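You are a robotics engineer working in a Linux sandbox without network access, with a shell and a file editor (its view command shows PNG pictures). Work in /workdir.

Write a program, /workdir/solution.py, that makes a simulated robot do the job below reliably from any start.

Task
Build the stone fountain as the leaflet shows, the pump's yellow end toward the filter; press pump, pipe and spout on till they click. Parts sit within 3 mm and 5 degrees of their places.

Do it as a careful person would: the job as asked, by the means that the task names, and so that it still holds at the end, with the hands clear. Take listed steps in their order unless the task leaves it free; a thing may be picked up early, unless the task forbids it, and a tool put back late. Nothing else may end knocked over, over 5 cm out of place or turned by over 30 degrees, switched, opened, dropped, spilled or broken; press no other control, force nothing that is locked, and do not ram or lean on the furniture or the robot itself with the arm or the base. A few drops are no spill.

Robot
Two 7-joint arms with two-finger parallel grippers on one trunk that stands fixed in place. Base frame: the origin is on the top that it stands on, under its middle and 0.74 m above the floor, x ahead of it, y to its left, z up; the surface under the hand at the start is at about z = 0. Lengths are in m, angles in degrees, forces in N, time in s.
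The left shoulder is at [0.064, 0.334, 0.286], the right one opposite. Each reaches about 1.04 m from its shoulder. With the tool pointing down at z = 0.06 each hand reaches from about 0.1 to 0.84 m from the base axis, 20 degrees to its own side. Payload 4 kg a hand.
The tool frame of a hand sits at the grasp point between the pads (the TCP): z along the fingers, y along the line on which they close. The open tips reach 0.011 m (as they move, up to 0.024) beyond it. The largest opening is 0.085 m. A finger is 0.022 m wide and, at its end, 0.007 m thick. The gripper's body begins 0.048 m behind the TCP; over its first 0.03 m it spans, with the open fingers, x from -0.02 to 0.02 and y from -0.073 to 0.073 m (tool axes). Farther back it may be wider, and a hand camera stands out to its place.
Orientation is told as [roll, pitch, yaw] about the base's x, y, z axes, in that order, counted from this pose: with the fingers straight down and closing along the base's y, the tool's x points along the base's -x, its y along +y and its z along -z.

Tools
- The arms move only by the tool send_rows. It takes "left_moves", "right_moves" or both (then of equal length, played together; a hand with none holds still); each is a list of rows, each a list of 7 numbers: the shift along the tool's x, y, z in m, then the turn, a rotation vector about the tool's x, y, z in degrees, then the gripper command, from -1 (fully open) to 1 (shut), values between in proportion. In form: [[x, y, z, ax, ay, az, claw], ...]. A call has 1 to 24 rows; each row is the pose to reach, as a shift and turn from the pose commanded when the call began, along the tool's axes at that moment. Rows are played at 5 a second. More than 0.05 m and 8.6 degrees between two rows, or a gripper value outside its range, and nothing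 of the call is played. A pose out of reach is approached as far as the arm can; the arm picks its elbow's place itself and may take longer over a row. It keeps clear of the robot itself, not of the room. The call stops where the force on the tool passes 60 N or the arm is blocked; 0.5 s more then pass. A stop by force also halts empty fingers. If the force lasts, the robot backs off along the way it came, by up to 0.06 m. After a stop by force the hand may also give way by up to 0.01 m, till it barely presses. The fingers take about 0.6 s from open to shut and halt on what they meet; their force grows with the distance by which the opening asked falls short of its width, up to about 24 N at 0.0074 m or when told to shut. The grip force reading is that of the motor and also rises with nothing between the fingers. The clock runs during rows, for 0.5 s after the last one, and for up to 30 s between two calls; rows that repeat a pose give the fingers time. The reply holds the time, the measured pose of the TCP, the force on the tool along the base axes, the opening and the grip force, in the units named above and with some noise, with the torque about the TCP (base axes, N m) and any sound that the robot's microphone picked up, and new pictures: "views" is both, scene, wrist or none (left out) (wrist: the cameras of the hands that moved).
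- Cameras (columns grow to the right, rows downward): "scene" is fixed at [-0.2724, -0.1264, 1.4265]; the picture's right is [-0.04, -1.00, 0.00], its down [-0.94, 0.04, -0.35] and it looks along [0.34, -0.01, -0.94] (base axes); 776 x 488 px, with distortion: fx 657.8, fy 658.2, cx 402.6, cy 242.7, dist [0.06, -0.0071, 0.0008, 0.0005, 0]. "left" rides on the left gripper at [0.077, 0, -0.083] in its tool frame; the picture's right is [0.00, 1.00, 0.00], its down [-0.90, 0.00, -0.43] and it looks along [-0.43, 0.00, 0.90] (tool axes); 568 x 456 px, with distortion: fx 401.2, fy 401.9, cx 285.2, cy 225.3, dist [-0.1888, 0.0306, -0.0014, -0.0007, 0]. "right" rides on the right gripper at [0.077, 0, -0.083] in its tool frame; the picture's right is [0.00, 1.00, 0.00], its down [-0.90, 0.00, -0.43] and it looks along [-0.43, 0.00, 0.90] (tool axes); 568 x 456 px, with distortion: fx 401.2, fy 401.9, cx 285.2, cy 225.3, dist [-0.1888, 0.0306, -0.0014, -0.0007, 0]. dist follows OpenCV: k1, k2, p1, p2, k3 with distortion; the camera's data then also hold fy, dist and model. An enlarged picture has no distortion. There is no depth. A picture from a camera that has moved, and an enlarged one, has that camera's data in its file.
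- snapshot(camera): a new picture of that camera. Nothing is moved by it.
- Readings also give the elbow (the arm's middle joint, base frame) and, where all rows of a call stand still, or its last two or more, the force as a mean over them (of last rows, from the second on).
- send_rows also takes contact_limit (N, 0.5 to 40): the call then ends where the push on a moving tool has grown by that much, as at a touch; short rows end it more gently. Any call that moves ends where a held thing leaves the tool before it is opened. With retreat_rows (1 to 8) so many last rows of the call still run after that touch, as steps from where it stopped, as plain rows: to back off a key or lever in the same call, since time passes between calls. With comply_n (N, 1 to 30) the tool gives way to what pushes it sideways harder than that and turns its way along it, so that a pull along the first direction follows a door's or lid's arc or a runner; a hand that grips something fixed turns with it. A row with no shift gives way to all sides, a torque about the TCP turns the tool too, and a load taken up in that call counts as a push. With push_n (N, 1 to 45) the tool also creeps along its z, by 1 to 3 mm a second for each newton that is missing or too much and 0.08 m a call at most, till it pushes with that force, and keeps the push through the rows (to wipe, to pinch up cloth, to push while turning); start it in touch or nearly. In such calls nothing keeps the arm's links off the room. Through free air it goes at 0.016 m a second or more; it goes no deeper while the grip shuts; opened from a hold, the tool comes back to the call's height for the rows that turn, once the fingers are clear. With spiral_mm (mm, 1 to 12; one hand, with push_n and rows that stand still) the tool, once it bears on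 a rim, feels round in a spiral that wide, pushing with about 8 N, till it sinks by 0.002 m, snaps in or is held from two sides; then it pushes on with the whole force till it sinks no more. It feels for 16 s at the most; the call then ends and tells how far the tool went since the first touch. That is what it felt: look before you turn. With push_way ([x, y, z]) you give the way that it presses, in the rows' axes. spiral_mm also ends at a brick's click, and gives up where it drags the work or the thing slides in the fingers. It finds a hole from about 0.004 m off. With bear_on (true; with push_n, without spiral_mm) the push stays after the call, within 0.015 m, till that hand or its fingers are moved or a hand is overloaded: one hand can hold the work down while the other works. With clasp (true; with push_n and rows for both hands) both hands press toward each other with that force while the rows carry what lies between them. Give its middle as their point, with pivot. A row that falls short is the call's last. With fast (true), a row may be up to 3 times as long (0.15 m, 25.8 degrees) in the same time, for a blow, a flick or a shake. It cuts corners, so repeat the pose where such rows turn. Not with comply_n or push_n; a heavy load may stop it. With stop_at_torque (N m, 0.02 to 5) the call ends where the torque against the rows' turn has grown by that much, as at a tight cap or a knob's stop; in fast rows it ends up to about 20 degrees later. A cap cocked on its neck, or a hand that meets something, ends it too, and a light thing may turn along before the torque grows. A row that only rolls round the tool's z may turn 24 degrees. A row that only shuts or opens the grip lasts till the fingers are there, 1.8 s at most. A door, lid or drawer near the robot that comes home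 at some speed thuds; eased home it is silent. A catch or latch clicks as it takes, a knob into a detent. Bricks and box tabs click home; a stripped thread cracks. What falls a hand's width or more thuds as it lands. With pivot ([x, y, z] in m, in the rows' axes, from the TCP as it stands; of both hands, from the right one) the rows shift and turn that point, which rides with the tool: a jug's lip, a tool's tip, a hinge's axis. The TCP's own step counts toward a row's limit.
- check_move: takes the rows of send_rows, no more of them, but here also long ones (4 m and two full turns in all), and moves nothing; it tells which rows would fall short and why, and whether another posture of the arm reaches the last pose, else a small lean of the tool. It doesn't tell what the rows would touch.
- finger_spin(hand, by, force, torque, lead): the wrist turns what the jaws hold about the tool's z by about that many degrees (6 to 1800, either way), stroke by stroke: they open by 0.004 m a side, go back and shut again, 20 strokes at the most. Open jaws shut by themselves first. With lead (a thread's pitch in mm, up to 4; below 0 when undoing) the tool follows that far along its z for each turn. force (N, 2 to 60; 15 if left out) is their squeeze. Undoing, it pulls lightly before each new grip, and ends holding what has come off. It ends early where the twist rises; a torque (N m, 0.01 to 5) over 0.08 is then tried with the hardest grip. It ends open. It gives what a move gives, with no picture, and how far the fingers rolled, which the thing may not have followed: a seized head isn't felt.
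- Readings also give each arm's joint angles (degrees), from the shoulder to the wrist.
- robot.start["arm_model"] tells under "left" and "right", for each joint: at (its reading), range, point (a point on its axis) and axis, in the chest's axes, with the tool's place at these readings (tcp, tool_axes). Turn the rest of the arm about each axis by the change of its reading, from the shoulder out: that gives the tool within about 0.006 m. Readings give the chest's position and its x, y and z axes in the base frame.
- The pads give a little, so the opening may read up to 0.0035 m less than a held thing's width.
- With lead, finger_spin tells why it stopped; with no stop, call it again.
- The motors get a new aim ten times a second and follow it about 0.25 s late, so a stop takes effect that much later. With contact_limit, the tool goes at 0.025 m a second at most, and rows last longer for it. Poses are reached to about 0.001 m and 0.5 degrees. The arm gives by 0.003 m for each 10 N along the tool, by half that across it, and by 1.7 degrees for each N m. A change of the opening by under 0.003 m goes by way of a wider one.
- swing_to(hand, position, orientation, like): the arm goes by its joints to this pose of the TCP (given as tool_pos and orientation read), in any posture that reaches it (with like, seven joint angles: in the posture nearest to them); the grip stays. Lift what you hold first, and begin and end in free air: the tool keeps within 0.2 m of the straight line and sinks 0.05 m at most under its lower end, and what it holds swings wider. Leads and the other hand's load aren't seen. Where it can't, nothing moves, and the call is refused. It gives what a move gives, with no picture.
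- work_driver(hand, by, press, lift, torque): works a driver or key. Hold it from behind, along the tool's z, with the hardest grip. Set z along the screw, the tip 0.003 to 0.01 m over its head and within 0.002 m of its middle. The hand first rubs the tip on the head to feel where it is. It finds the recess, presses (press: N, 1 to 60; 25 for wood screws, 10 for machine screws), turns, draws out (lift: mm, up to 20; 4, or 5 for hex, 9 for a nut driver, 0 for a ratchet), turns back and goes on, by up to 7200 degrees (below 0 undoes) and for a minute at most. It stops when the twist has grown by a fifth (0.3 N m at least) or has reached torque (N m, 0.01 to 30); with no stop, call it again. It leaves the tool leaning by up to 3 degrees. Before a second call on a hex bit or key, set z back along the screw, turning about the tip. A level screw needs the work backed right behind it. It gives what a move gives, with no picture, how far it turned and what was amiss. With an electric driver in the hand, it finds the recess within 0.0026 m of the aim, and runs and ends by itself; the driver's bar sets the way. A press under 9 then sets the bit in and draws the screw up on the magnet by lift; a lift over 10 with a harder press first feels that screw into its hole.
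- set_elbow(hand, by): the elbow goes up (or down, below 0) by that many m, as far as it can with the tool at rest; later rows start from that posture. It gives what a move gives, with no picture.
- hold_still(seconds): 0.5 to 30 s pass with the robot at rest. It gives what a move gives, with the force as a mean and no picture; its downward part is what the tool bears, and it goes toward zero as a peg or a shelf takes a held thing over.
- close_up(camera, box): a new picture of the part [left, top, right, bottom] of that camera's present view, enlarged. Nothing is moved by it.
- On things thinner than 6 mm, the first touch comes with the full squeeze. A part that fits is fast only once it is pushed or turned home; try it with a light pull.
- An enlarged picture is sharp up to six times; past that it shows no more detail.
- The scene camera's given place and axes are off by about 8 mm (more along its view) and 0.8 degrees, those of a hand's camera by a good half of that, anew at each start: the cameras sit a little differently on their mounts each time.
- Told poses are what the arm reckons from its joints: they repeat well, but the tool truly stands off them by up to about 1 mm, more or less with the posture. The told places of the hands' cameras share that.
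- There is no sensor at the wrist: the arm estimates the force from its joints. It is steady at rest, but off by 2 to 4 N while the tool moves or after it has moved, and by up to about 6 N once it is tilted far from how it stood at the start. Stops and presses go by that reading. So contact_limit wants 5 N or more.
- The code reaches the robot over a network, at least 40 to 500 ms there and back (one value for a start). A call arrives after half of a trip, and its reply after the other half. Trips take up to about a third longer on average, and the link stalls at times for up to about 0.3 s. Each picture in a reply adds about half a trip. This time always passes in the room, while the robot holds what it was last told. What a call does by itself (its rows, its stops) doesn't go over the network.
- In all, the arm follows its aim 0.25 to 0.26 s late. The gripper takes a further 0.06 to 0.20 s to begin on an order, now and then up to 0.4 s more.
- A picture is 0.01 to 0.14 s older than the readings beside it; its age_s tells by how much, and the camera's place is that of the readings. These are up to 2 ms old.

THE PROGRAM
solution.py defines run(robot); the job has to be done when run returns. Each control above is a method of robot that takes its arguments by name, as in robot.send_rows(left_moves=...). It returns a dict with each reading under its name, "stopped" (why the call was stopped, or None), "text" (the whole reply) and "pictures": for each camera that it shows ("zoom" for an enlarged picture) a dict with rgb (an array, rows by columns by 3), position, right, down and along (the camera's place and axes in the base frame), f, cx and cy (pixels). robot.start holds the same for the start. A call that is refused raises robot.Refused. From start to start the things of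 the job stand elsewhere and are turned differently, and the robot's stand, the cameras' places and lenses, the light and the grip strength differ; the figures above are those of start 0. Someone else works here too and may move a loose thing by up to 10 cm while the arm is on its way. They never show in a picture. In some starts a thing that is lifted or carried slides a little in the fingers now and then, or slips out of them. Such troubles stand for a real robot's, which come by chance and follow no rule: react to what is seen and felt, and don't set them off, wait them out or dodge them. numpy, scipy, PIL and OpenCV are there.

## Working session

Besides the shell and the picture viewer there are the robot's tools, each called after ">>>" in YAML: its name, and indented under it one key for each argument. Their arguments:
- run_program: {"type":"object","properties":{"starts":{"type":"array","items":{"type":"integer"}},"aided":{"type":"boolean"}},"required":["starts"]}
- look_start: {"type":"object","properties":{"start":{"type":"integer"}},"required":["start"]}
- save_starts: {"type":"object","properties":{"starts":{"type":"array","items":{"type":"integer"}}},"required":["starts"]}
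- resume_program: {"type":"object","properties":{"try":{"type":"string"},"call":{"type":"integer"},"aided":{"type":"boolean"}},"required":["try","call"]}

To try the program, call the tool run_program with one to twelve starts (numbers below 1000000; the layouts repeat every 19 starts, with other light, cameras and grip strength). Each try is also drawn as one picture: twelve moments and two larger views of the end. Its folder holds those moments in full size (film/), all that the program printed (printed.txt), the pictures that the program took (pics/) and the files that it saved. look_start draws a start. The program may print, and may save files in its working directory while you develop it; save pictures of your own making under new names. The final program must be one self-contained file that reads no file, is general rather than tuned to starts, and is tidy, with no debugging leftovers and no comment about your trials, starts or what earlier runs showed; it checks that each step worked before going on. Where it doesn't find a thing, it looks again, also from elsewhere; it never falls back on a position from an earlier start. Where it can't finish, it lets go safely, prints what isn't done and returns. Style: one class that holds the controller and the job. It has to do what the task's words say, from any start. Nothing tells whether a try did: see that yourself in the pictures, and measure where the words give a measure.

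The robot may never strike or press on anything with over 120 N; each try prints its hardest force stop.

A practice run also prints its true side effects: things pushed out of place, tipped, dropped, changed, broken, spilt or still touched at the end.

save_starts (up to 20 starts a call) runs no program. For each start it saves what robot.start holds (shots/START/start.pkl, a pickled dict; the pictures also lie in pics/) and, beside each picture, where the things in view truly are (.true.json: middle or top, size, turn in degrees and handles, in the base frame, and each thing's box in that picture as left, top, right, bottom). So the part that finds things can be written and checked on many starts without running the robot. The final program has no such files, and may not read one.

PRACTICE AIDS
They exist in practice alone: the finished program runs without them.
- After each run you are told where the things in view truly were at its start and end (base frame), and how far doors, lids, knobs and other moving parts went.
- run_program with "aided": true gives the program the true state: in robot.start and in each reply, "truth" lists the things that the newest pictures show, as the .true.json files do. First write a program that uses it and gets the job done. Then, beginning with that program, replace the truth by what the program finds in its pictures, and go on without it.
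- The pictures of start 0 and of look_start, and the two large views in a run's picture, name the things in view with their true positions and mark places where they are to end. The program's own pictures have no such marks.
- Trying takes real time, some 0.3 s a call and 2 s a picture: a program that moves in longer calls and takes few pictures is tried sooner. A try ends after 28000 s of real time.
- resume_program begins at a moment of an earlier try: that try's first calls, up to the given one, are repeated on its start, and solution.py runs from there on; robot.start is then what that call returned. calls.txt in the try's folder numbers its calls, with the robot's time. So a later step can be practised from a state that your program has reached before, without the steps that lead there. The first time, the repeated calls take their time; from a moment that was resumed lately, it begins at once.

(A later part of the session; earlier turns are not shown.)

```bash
        places = places[at_points(view, ndimage.binary_closing(coloured(view, *item.colours), iterations=3), places)]
    if not len(places):
        return None, 0.0
    frame, _ = measure(item, views, tumbled(item, views, places)[:6], loose)
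    guesses = np.vstack([each @ half_hidden_turns(name) for each in (frame, upended(item, frame))])
    frame, score = measure(item, views, guesses, loose)
    if item.reversible and tilt(frame) > 90:
        frame = upended(item, frame)
    if item.alike > 6:
        frame = frame @ yaws([np.degrees(np.arctan2(-frame[2, 1], -frame[2, 0]))])[0]
    return frame, score


def find_leaflet(''')
# motion
sub(6,"        self.built = ['basin']\n","        self.built, self.fallen, self.last_seen = ['basin'], set(), {}\n")
sub(6,"arm.name, arm.side, arm.width, arm.load, arm.grip, arm.parked = name, side, OPEN, None, None, False",
      "arm.name, arm.width, arm.parked = name, OPEN, False\n        arm.load = arm.grip = arm.hold = None")
sub(6,"self.arms = [self.new_arm('left', 1), self.new_arm('right', -1)]","self.arms = [self.new_arm('left'), self.new_arm('right')]")
sub(6,"def new_arm(self, name, side)","def new_arm(self, name)")
cut(6,'    def stances(','    def can_reach(','''    def stances(self, arm, targets, rise, width, skip=None):
        """For each tool pose, the cost of coming down onto it and the best posture to begin in."""
        costs, tops = np.full(len(targets), np.inf), np.zeros((len(targets), 7))
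        index, top = postures(arm, above(targets, rise))
        joints, cost = top, (top[:, 2] / 90) ** 2 + (top[:, 4] / 110) ** 4 + np.abs(top - self.joints(arm)).max(1) / 200
        for height in np.linspace(rise, 0, 3 if rise else 1):
            if len(index):
                joints, there = follow(arm, joints, above(targets[index], height), 3)
                room = joint_room(arm, joints)
                gaps = self.gaps(arm, joints, width, skip, others=PARKED)
                cost = cost + shortfall(room, 25) + 20 * shortfall(room, 11) + 0.4 * shortfall(np.abs(joints[:, 5]), 15)
                cost = cost + 0.7 * shortfall(gaps, 0.02).sum(1)
                good = there & (room > 3) & (gaps.min(1) > 0)
                index, top, joints, cost = index[good], top[good], joints[good], cost[good]
        for k in np.argsort(-cost):
            costs[index[k]], tops[index[k]] = cost[k], top[k]
        return costs, tops

''')
sub(1,'def righting(','''def shortfall(values, wanted):
    """A cost that grows from 0 to 1 as values fall from the wanted one to nothing."""
    return np.maximum(1 - values / wanted, 0) ** 2


def righting(''')
cut(6,'    def is_clear(','    def park(','''    def way_cost(self, arm, way):
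        """The cost of a chain of postures: for its length, for coming near things, and for carrying a part high or over them."""
        joints = np.vstack([np.linspace(a, b, int(np.abs(a - b).max() / 2.5) + 3) for a, b in zip(way, way[1:])])
        gaps, places = self.gaps(arm, joints, arm.width, laden=True).min(1), tool_poses(arm, joints)[:, :3, 3]
        run = np.append(0, norm(np.diff(places, axis=0), axis=1).cumsum())
        wanted = np.minimum(np.minimum(gaps[0] + 0.2 * run, gaps[-1] + 0.2 * (run[-1] - run)), 0.025)
        if (gaps < np.minimum(wanted - 0.004, 0.005)).any():
            return np.inf
        cost = ((wanted - gaps).max() / 0.005) ** 2 + np.abs(np.diff(way, axis=0)).max(1).sum() / 100 + 0.2 * len(way)
        if arm.load:
            below = [clearance(THINGS[name].shape, apply(inv(frame), places * [1, 1, 0]), 0) < 0.045
                     for name, frame in self.places.items() if name not in self.built[1:]]
            cost += np.diff(run) @ (40 * places[1:, 2] + 8 * np.any(below, 0)[1:])
        return cost

    def travel(self, arm, goal):
        """Takes the arm to a posture by the best of a number of ways, with ever wider detours while none is clear."""
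        start = self.joints(arm)
        best = np.array([start, goal]) if not arm.load else route(arm, start, goal, (0, 0), 0, np.zeros(3))
        least = self.way_cost(arm, best)
        for attempt in range(200):
            if least < (attempt - 25 * bool(arm.load)) / 2 + 3:
                break
            lifts = self.random.uniform(0.01, min(0.08 + attempt / 400, 0.3), 2) * (self.random.random(2) < 0.6)
            way = route(arm, start, goal, lifts, self.random.random(), self.random.normal(0, 0.01 + attempt / 1200, 3))
            cost = self.way_cost(arm, way)
            if cost < least:
                least, best = cost, way
        if np.isinf(least):
            raise RuntimeError(f'the {arm.name} arm has no clear way')
        for a, b in zip(best, best[1:]):
            self.swing(arm, a, b)

''')
cut(6,'    def check_load(',None,'''    def check_load(self, arm):
        """Raises if the fingers have closed further than the part that they should hold allows."""
        if arm.load and self.opening(arm) < max(arm.width + 0.0012, arm.hold.width / 2):
            name, arm.load = arm.load, None
            self.lose(name, self.tool(arm))
            raise RuntimeError(f'the {name} is not between the fingers')

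    def lose(self, name, frame):
        """Notes that a part lies somehow, perhaps near this pose."""
        self.places.pop(name, None)
        self.fallen.add(name)
        self.last_seen[name] = frame[:3, 3]

''')
cut(7,'        return measure(item, view, guesses, RESTING)','    def get_ready(','''        return measure(item, [view], guesses, RESTING)

    def survey(self, view, wanted=None, turns=np.eye(4)[None]):
        """Brings the places of the loose things up to date with a view; a thing that has gone from its place is forgotten."""
        names = ['basin', 'stand', *PARTS]
        for name in names:
            item, known = THINGS[name], self.places.get(name)
            if known is not None and (name == wanted or (name not in self.built and in_sight(view, item, known))):
                frame, score = measure(item, [view], known @ turns if name == wanted else [known], RESTING)
                self.places[name], self.last_seen[name] = slid(item, known, frame), known[:3, 3]
                if score < (0.3 if name in self.fallen else 0.55 if name == wanted else 0.45):
                    del self.places[name]
        found = {name: self.spot(name, view) for name in names if name not in (*self.places, *self.fallen, 'pipe')}
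        for name, (frame, score) in sorted(found.items(), key=lambda each: -each[1][1]):
            if score > 0.6 and self.is_vacant(name, frame):
                self.places[name] = level(frame * [[1], [1], [0], [1]])
        if 'stand' in self.places and 'pipe' not in (*self.places, *self.fallen):
            standing = up(0.012) @ self.places['stand']
            if measure(THINGS['pipe'], [view], [standing], RESTING)[1] > 0.58:
                self.places['pipe'] = standing

    def overviews(self):
        """Yields views from one lookout after another, each of which has been surveyed."""
        for arm, lookout in product(sorted(self.arms, key=lambda arm: arm.parked), LOOKOUTS[[1, 2, 0, 3]]):
            self.park(self.other(arm))
            self.travel(arm, lookout)
            view = self.look(arm)
            self.survey(view)
            yield view

    def look_from_sides(self, arm, tool, points, own=None, count=2):
        """Enlarged views of points, from places round a tool pose that lie far apart and show them best."""
        shifts = np.array([shift for shift in rings((0.02, 0), (0.04, 0), (0.06, 0), sides=8)
                           if self.can_reach(arm, pose(shift) @ tool, arm.width, margin=0.008)])
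        if not len(shifts):
            raise RuntimeError('there is no room to look from')
        worth = np.array([visible(self.outlook(arm, pose(shift) @ tool), points, own).mean() for shift in shifts])
        picks = np.array(list(product(range(len(shifts)), repeat=count)))
        spacing = norm(shifts[picks] - shifts[np.roll(picks, 1, 1)], axis=2).min(1)
        views = []
        for shift in shifts[picks[(worth[picks].sum(1) + 9 * np.minimum(spacing, 0.09) - 2 * spacing).argmax()]]:
            self.carry(arm, pose(shift) @ tool)
            views.append(self.look(arm, np.vstack([points + offset for offset in rings((0.012, 0), sides=4)])))
        return views

    def strays(self, name, view):
        """Places on the table where a view shows a part's colours and no known thing accounts for them."""
        item, found = PARTS[name], []
        mask = coloured(view, *item.colours)[::2, ::2]
        points = ground(view, 2 * np.argwhere(mask)[:, ::-1], 0.005)
        view = SimpleNamespace(**{**vars(view), 'hiding': view.hiding + [(THINGS['mast'].shape, pose())]})
        mask[mask] = visible(view, points) & (points[:, 0] < self.places['wall'][0, 3])
        labels, count = ndimage.label(ndimage.binary_opening(mask, np.ones((2, 2))))
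        for number in range(1, count + 1):
            patch = labels == number
            place = ground(view, 2 * np.argwhere(patch)[:, ::-1], 0.01).mean(0)
            area = patch.sum() * (2 * norm(place - view.pose[:3, 3]) / view.f) ** 2
            border = ndimage.binary_dilation(patch, iterations=4) & ~patch
            if area > 0.25 * np.sort(np.ptp(item.hull, axis=0))[1:].prod() and coloured(view, TABLE)[::2, ::2][border].mean() > 0.2:
                found.append(place)
        return found

    def examine(self, name, spot):
        """Looks down on a spot from three sides for a part that may lie there in any way; returns whether it does."""
        tools = np.array([pose((*spot[:2], height), turn(Z, yaw) @ TOOL_DOWN @ turn(Y, 25)) @ pose(-0.08 * X)
                          for yaw, height in product(range(0, 360, 20), (0.24, 0.3))])
        tools = np.vstack([pose(shift) @ tools for shift in [np.zeros(3), *rings((0.08, 0), sides=4)]])
        options = [(arm, *self.stances(arm, tools, 0, OPEN)) for arm in self.arms]
        toll = 40 * norm(tools[:, :3, 3] - np.tile(tools[:36:2, :3, 3].repeat(2, 0), (5, 1)), axis=1)
        arm, costs, tops = min(options, key=lambda option: (option[1] + toll).min() + option[0].parked)
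        if np.isinf(costs.min()):
            return False
        self.park(self.other(arm))
        self.travel(arm, tops[(costs + toll).argmin()])
        radius = 0.15 if name == 'cover' else 0.1
        views = self.look_from_sides(arm, arm.aim, rings((radius, 0.03), (0.05, 0.03), sides=16) + spot * [1, 1, 0], count=3)
        frame, score = find_fallen(name, views, spot)
        if score > 0.5:
            self.places[name] = frame
        return score > 0.5

    def locate(self, name):
        """Makes sure that a part's place is known: looks where it was last seen, in the basin and all over the table."""
        def suspects():
            for arm in self.arms:
                if not arm.parked:
                    view = self.look(arm)
                    self.survey(view)
                    yield from self.strays(name, view)
            if name in self.fallen:
                basin, last = self.places['basin'][:3, 3], self.last_seen[name]
                yield from [basin, last] if norm((basin - last)[:2]) < 0.13 else [last, basin]
            for view in self.overviews():
                yield from self.strays(name, view)
            yield from (self.places[each][:3, 3] for each in ('basin', 'cover') if each in self.places)

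        tried, spots = [], suspects()
        while name not in self.places:
            spot = next(spots, None)
            if spot is None:
                raise RuntimeError(f'the {name} is not to be found')
            if name not in self.places and all(norm((spot - each)[:2]) > 0.05 for each in tried):
                tried.append(spot)
                self.examine(name, spot)

''')
sub(7,"        self.search(['basin', *PARTS])\n","""        views = self.overviews()
        while not {'basin', *PARTS} <= set(self.places) and next(views, None):
            pass
        if 'basin' not in self.places:
            raise RuntimeError('the basin is not to be seen')
""")
open('/workdir/dev/p/8_job.py','w').write('''    # Planning

    def seats(self, name):
        """All poses that count as a part's place in the fountain."""
        item = PARTS[name]
        return level(self.places[item.onto]) @ item.seat @ like_turns(item)

    def rise(self, name, frame):
        """How far above a pose of a part the hand is clear of what guides the part there."""
        item = PARTS[name]
        offset = apply(inv(self.seats(name)[0]) @ frame, item.middle) - item.middle
        return max(item.entry + 0.035 - offset[2] if norm(offset[:2]) < 0.012 else 0, 0.03)

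    def rests(self, name, attitude):
        """Poses of a part in an attitude, just above free spots of the table."""
        item = PARTS[name]
        spots = self.random.uniform((0.16, -0.5, 0.02), (0.5, 0.4, 0.02), (400, 3))
        radius = norm(item.hull - item.middle, axis=1).max() + 0.02
        room = np.min([clearance(THINGS[other].shape, apply(inv(frame), spots), radius)
                       for other, frame in self.places.items() if other != name], 0)
        room[np.abs(spots[:, 1] - self.places['basin'][1, 3]) > 0.5 - radius] = -1
        frames = np.array([pose(spot, turn(Z, self.random.uniform(0, 360)) @ attitude) @ pose(-item.middle)
                           for spot in spots[np.argsort(-room)[:20]].repeat(3, 0)])
        frames[:, 2, 3] += 0.002 - apply(frames, item.hull)[..., 2].min(1)
        return frames

    def transfers(self, name, frame, targets, leans):
        """Ways to take a part at a pose and bring it to one of the targets, the cheapest first."""
        item, found = PARTS[name], []
        frames = [frame, upended(item, frame)] if item.reversible and tilt(frame) > 45 else [frame]
        for arm, (rank, place), frame in product(self.arms, enumerate(item.holds), frames):
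            tools, width = grips(item, place, frame), place.width + PLAY
            ends = targets[:, None] @ inv(frame) @ tools
            costs = awkwardness(ends, leans) + awkwardness(tools, ANY_LEAN) + 3 * rank
            costs += self.random.uniform(0, 0.2 + self.setbacks / 2, len(tools))
            likely = cheapest(costs.min(0, initial=np.inf), 100)
            if not len(likely):
                continue
            pick_costs, tops = self.stances(arm, tools[likely], max(self.rise(name, frame), HOVER), width, name)
            costs = costs[:, likely] + pick_costs
            end, pick = np.unravel_index(cheapest((costs + self.random.uniform(0, 1, costs.shape)).ravel(), 200), costs.shape)
            if len(end):
                end_costs, end_tops = self.stances(arm, ends[end, likely[pick]], self.rise(name, targets[0]), width, name)
                costs = costs[end, pick] + end_costs + np.abs(end_tops - tops[pick]).max(1) / 100
                found += [SimpleNamespace(cost=costs[k], arm=arm, hold=place, frame=frame, tool=tools[likely[pick[k]]],
                                          joints=tops[pick[k]], target=targets[end[k]]) for k in cheapest(costs, 30)]
        return sorted(found, key=lambda each: each.cost)

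    def itinerary(self, name, frame, stops):
        """The first leg of the best way to bring a part to its seat with so many stops on the table, or None."""
        item, plans = PARTS[name], []
        if not stops:
            return next(iter(self.transfers(name, frame, self.seats(name), item.leans)), None)
        attitudes = [each for each in item.attitudes[name == 'pipe':] if tilt(each) < tilt(frame) + 45]
        if 'stone' in name and tilt(frame) > 90:
            attitudes = [turn(Y, 65), turn(Y, -65)] + attitudes
        for attitude in attitudes:
            legs = self.transfers(name, frame, self.rests(name, attitude), ANY_LEAN)
            for leg in sorted({leg.target.tobytes(): leg for leg in legs[::-1]}.values(), key=lambda leg: leg.cost)[:4]:
                # What is put down leaning by less than 70 degrees falls flat.
                settled = level(leg.target * [[1], [1], [0], [1]]) if tilt(attitude) < 70 else up(-0.002) @ leg.target
                onward = self.itinerary(name, settled, stops - 1)
                if onward:
                    leg.cost += onward.cost
                    plans.append(leg)
                    if onward.cost < 12 * stops:
                        return leg
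        return min(plans, key=lambda plan: plan.cost, default=None)

    def plan(self, name):
        """Which hand takes a part and how, and whether it brings it to its seat or first to a better place for a new grip."""
        plans = []
        for stops in range(4):
            plan = self.itinerary(name, self.places[name], stops)
            if plan:
                plan.direct = not stops
                plans.append(plan)
            if len(plans) > 1 or (plans and plans[0].cost < 18 * (stops + 1)):
                break
        if not plans:
            self.lose(name, self.places[name])
            raise RuntimeError(f'no hand can take the {name} and put it in')
        return min(plans, key=lambda plan: plan.cost)

    # Taking a part

    def approach(self, name, plan):
        """Brings a hand down round a part, looking at each stage; raises if the part is not where the plan has it."""
        arm, tool, width = plan.arm, plan.tool, plan.hold.width + PLAY
        self.places[name] = plan.frame
        self.park(self.other(arm))
        self.travel(arm, plan.joints)
        for height in (0.03, 0, None):
            self.survey(self.look(arm), name, half_hidden_turns(name) if height else yaws([0]))
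            if name not in self.places:
                self.lose(name, plan.frame)
                raise RuntimeError(f'the {name} has gone from its place')
            planned, tool = tool, self.places[name] @ inv(plan.frame) @ plan.tool
            if height is None:
                break
            if apart(planned, tool)[0] > 0.015 or not self.can_reach(arm, tool, width, name, margin=-0.002):
                raise RuntimeError(f'the {name} is not where the hand went')
            arm.width = width
            self.move(arm, above(tool, height), rest=1, contact_limit=10)
        if apart(self.tool(arm), tool)[0] > 0.004:
            raise RuntimeError(f'the fingers are not round the {name}')

    def pick(self, name, plan):
        arm = plan.arm
        self.approach(name, plan)
        frame = self.places.pop(name)
        arm.grip, arm.hold, self.clicked = inv(self.tool(arm)) @ frame, plan.hold, False
        self.set_fingers(arm, plan.hold.width - PARTS[name].squeeze)
        arm.load = name
        self.check_load(arm)
        if self.carry(arm, up(self.rise(name, frame)) @ arm.aim):
            raise RuntimeError(f'the {name} does not come up')
        self.measure_load(arm)

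    def measure_load(self, arm):
        """Sees how the part sits in the fingers now."""
        item, tool = PARTS[arm.load], self.tool(arm)
        guess = tool @ arm.grip
        view = self.look(arm, apply(guess, block(item.hull.min(0) - 0.006, item.hull.max(0) + 0.006)))
        about = pose(apply(guess, arm.hold.point), tool[:3, :3])
        frame, support = fit(item.shape, guess, [view], about, (1, 1, 1, 0.5, 1, 1.5))
        for spread in (4, 1, 4, 1, 6, 3), (7, 2, 7, 3, 15, 5):
            moved, moved_support = fit(item.shape, guess, [view], about, spread)
            if moved_support > support + 0.04:
                frame, support = moved, moved_support
        if support < 0.35:
            raise RuntimeError(f'the {arm.load} sits askew in the fingers')
        arm.grip = inv(tool) @ frame

    def carry(self, arm, target, **options):
        stopped = self.move(arm, target, step=0.015, rest=1, **options)
        self.check_load(arm)
        return stopped

    # Putting a part in

    def go_over(self, arm, name, grip, width, targets, leans):
        """Travels to above one of these poses for a part; returns which one the arm chose."""
        tools = targets @ inv(grip)
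        costs, tops = self.stances(arm, tools, self.rise(name, targets[0]), width + PLAY, name)
        costs = costs + awkwardness(tools, leans)
        if np.isinf(costs.min()):
            raise RuntimeError(f'the {name} cannot be put there as it is held')
        self.travel(arm, tops[costs.argmin()])
        return costs.argmin()

    def sight(self, arm, name, tool):
        """Measures the thing that a part goes onto, from two sides of the tool pose that will put it there."""
        item = PARTS[name]
        base, known = THINGS[item.onto], self.places[item.onto]
        size = {'basin': 0.03, 'pump': 0.025, 'pipe': 0.009}[item.onto]
        mouth = apply(known @ item.seat, rings((size, item.entry), sides=24))
        views = self.look_from_sides(arm, up(item.entry + 0.025) @ tool, mouth, base.shape)
        about, turning = pose(mouth.mean(0)), 0.01 if base.alike > 2 else 2.5
        frame, support = fit(base.shape, known, views, about, (3, 3, 2, 0.2, 0.2, turning))
        if support < 0.4:
            raise RuntimeError(f'the {item.onto} is not where it was')
        for each in self.built:
            self.places[each] = level(frame @ inv(known) @ about) @ inv(about) @ self.places[each]

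    def lower(self, arm, tool):
        """Goes down gently to a tool pose, or till the load bears; returns how far above it the hand is."""
        for _ in range(4):
            height = self.tool(arm)[2, 3]
            if not self.carry(arm, up(-0.002) @ tool, contact_limit=8) or self.tool(arm)[2, 3] > height - 0.001:
                break
            if self.tool(arm)[2, 3] < tool[2, 3] + 0.002:
                break
        return self.tool(arm)[2, 3] - tool[2, 3]

    def slip_on(self, arm, item, seat):
        """Lines the held part up over its seat, lowers it, and presses it on if it is to click; returns whether it is home."""
        self.carry(arm, up(item.entry + 0.018) @ seat @ inv(arm.grip))
        self.measure_load(arm)
        home, trim = seat @ inv(arm.grip), np.zeros(3)
        for height in (0.011, 0.007, 0.003):
            wanted = up(item.entry + height) @ home
            if self.carry(arm, pose(trim) @ wanted, contact_limit=8):
                return False
            trim += 0.8 * (wanted - self.tool(arm))[:3, 3]
        if item.clicks:
            arm.width = arm.hold.width - 0.008
        height = self.lower(arm, pose(trim * [1, 1, 0]) @ home)
        if height > item.entry - 0.003:
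            self.move(arm, arm.aim, rest=2, push_n=8, spiral_mm=3, push_way=(-arm.aim[2, :3]).tolist())
            height = self.lower(arm, up(home[2, 3] - arm.aim[2, 3]) @ arm.aim)
        for force in (12, 20):
            if item.clicks and not self.clicked and height < 0.005:
                self.carry(arm, up(-0.008) @ arm.aim, contact_limit=force)
        return self.clicked if item.clicks else height < max(0.004, item.entry - 0.025)

    def insert(self, arm, name):
        item = PARTS[name]
        choice = self.go_over(arm, name, arm.grip, arm.hold.width, self.seats(name), item.leans)
        for _ in range(3):
            self.measure_load(arm)
            if name != 'cover':
                self.sight(arm, name, self.seats(name)[choice] @ inv(arm.grip))
            if self.slip_on(arm, item, self.seats(name)[choice]):
                return self.let_go(arm)
            self.carry(arm, up(self.rise(name, self.tool(arm) @ arm.grip)) @ arm.aim)
        raise RuntimeError(f'the {name} does not go home')

    def set_down(self, arm, targets):
        choice = self.go_over(arm, arm.load, arm.grip, arm.hold.width, targets, ANY_LEAN)
        self.measure_load(arm)
        self.carry(arm, up(0.012) @ targets[choice] @ inv(arm.grip))
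        self.carry(arm, up(-0.0015) @ targets[choice] @ inv(arm.grip), contact_limit=8)
        self.let_go(arm)

    def let_go(self, arm):
        """Opens the fingers, draws the hand back, and sees whether the part has stayed as it was put."""
        name, item, frame, arm.load = arm.load, PARTS[arm.load], self.tool(arm) @ arm.grip, None
        self.set_fingers(arm, arm.hold.width + PLAY)
        if 'stone' in name and 30 < tilt(frame) < 150:
            self.move(arm, arm.aim @ up(-0.05), step=0.005)
        self.move(arm, up(0.04) @ arm.aim, step=0.01)
        arm.width = OPEN
        self.move(arm, up(0.03) @ arm.aim, rest=2)
        view = self.look(arm, apply(frame, block(item.hull.min(0) - 0.01, item.hull.max(0) + 0.01)))
        self.places[name], support = fit(item.shape, frame, [view], pose(apply(frame, item.middle)), (2, 2, 1, 1, 1, 4))
        if support < 0.35:
            self.lose(name, frame)

    def is_home(self, name):
        """Whether a part, as last seen, sits in its place, and has clicked if it should."""
        distance, angle = apart(self.seats(name), self.places[name])
        turned = tilt(self.places[name]) if PARTS[name].alike > 6 else angle.min()
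        if PARTS[name].clicks:
            return self.clicked and distance.min() < 0.008 and turned < 8
        return distance.min() < 0.0035 and turned < 4

    # The job

    def recover(self):
        """Gets the hands empty and clear of things after a setback."""
        for arm in self.arms:
            if not arm.load and arm.width < OPEN:
                self.set_fingers(arm, arm.width + PLAY)
            over_basin = apart(self.places['basin'], self.tool(arm) * [[1], [1], [0], [1]])[0] < 0.12
            height = (0.22 if over_basin else 0.05 if arm.load else 0.15) - self.tool(arm)[2, 3]
            for share in (1, 0.6, 0.3):
                if height > 0.005 and (share < 0.5 or self.can_reach(arm, up(share * height) @ arm.aim, arm.width, 'pipe', -0.003)):
                    self.carry(arm, up(share * height) @ arm.aim)
                    break
            if arm.load:
                self.set_down(arm, np.vstack([self.rests(arm.load, each) for each in PARTS[arm.load].attitudes[arm.load == 'pipe':]]))
            if arm.width < OPEN:
                self.set_fingers(arm, OPEN)

    def advance(self, name):
        """Takes a part one step toward its place."""
        plan = self.plan(name)
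        arm = plan.arm
        if name == 'cover' and plan.direct:
            # The cover hides the pipe from the hand that carries it, so that hand looks first.
            grip = inv(plan.tool) @ plan.frame
            self.park(self.other(arm))
            choice = self.go_over(arm, name, grip, plan.hold.width, self.seats(name), PARTS[name].leans)
            self.sight(arm, name, self.seats(name)[choice] @ inv(grip))
        self.pick(name, plan)
        if plan.direct:
            self.insert(arm, name)
        else:
            self.set_down(arm, plan.target[None])

    def put_in(self, name):
        self.setbacks, self.clicked = 0, False
        for _ in range(14):
            try:
                if self.setbacks:
                    self.recover()
                self.locate(name)
                if self.is_home(name):
                    self.places[name] = self.seats(name)[0]
                    self.built.append(name)
                    return
                self.advance(name)
            except (RuntimeError, self.robot.Refused) as setback:
                self.setbacks += 1
                print(f'setback: {setback}')
        raise RuntimeError(f'the {name} could not be put in')

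    def build(self):
        self.get_ready()
        for name in PARTS:
            self.put_in(name)
        for arm in self.arms:
            self.park(arm)


def run(robot):
    FountainBuilder(robot).build()
''')
sub(1,'def righting(','''def cheapest(costs, count):
    """Indices of the lowest finite costs."""
    return np.argsort(costs)[:min(count, np.isfinite(costs).sum())]


def righting(''')
sub(6,"        self.clicked = False\n","        self.clicked, self.setbacks = False, 0\n")
EOF
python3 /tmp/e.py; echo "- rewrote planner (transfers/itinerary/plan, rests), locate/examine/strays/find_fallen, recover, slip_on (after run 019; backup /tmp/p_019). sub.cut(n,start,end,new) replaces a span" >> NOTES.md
cat > dev/t_plan.py <<'EOF'
import sys; sys.path.insert(0,'dev')
from fake import *
import time
def setup(s,upto=None):
    P=truth(s); b=FountainBuilder(Fake(s)); del b.places['unseen']; b.places.update(P)
    b.places.update(wall=pose((P['leaflet'][0,3]+0.11)*X), side=pose((P['basin'][1,3]-0.59)*Y))
    for a in b.arms: b.readings=b.robot.set(a.name,PARKED); a.aim=b.tool(a)
    for k in list(PARTS)[:list(PARTS).index(upto) if upto else 0]: b.places[k]=b.seats(k)[0]; b.built.append(k)
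    return b
def say(b,n):
    t=time.time()
    try: p=b.plan(n); return p,f"{n[:4]} {p.arm.name[0]}{p.cost:.0f}@{lean_of(p.tool):.0f}w{p.hold.width*1000:.0f}{'' if p.direct else '>%.0f'%tilt(p.target)}({time.time()-t:.0f}s)"
    except RuntimeError: return None,f'{n[:4].upper()}({time.time()-t:.0f}s)'
if __name__=='__main__':
  for s in range(9):
    b=setup(s); o=[]
    for n,item in PARTS.items():
        o.append(say(b,n)[1]); b.places[n]=b.seats(n)[0]; b.built.append(n)
    print(s,*o)
EOF
./mk.sh dev/tail.py; python3 dev/t_plan.py
```

```text
1434 dev/fountain.py
0 pump l4@22w36(0s) filt l5@1w36(1s) pipe l1@15w12(4s) cove l3@36w32(2s) blac r8@43w57(0s) red  r16@22w52(0s) gree r10@36w47>0(1s) whit l6@22w40(0s) spou l2@15w29(2s)
1 pump r4@22w36(0s) filt r3@15w36(1s) pipe l1@15w12(4s) cove l3@36w32(2s) blac l4@36w57(0s) red  l5@29w52(0s) gree l6@22w47(0s) whit r7@36w40(0s) spou l2@22w29(2s)
2 pump l3@22w36(1s) filt r6@-13w36(0s) pipe l1@15w12(4s) cove r3@36w32(2s) blac r3@36w57(0s) red  r4@29w52(0s) gree r6@22w47(0s) whit l9@36w40(0s) spou r2@15w29(2s)
3 pump l4@22w36(1s) filt l3@22w36(1s) pipe r1@8w12(5s) cove r3@36w32(2s) blac r4@36w57(0s) red  r5@29w52(0s) gree r9@36w47(0s) whit l5@22w40(0s) spou r2@15w29(3s)
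4 pump l4@29w36(1s) filt r5@8w36(1s) pipe r1@15w12(4s) cove r3@36w32(2s) blac l6@29w57(0s) red  l4@29w52(0s) gree l6@22w47(0s) whit r5@29w40(0s) spou r2@15w29(2s)
5 pump r5@22w36(1s) filt r4@8w36(0s) pipe l1@15w12(4s) cove r3@36w32(2s) blac l6@36w57(0s) red  l5@29w52(0s) gree l6@22w47(0s) whit l4@22w40(0s) spou l2@15w29(2s)
6 pump r4@8w36(1s) filt r4@8w36(1s) pipe l1@15w12(5s) cove l3@36w32(2s) blac r5@36w57(0s) red  l4@29w52(0s) gree r6@22w47(0s) whit r4@22w40(0s) spou l2@15w29(2s)
7 pump l4@15w36(1s) filt r4@15w36(1s) pipe r1@15w12(5s) cove l3@36w32(2s) blac l3@36w57(0s) red  r9@43w52(0s) gree l4@29w47(0s) whit l6@22w40(0s) spou r2@15w29(2s)
8 pump l5@15w36(1s) filt l4@8w36(1s) pipe l1@15w12(5s) cove r3@36w32(2s) blac r5@36w57(0s) red  r10@43w52(0s) gree l4@22w47(0s) whit l6@22w40(0s) spou l2@15w29(2s)
```

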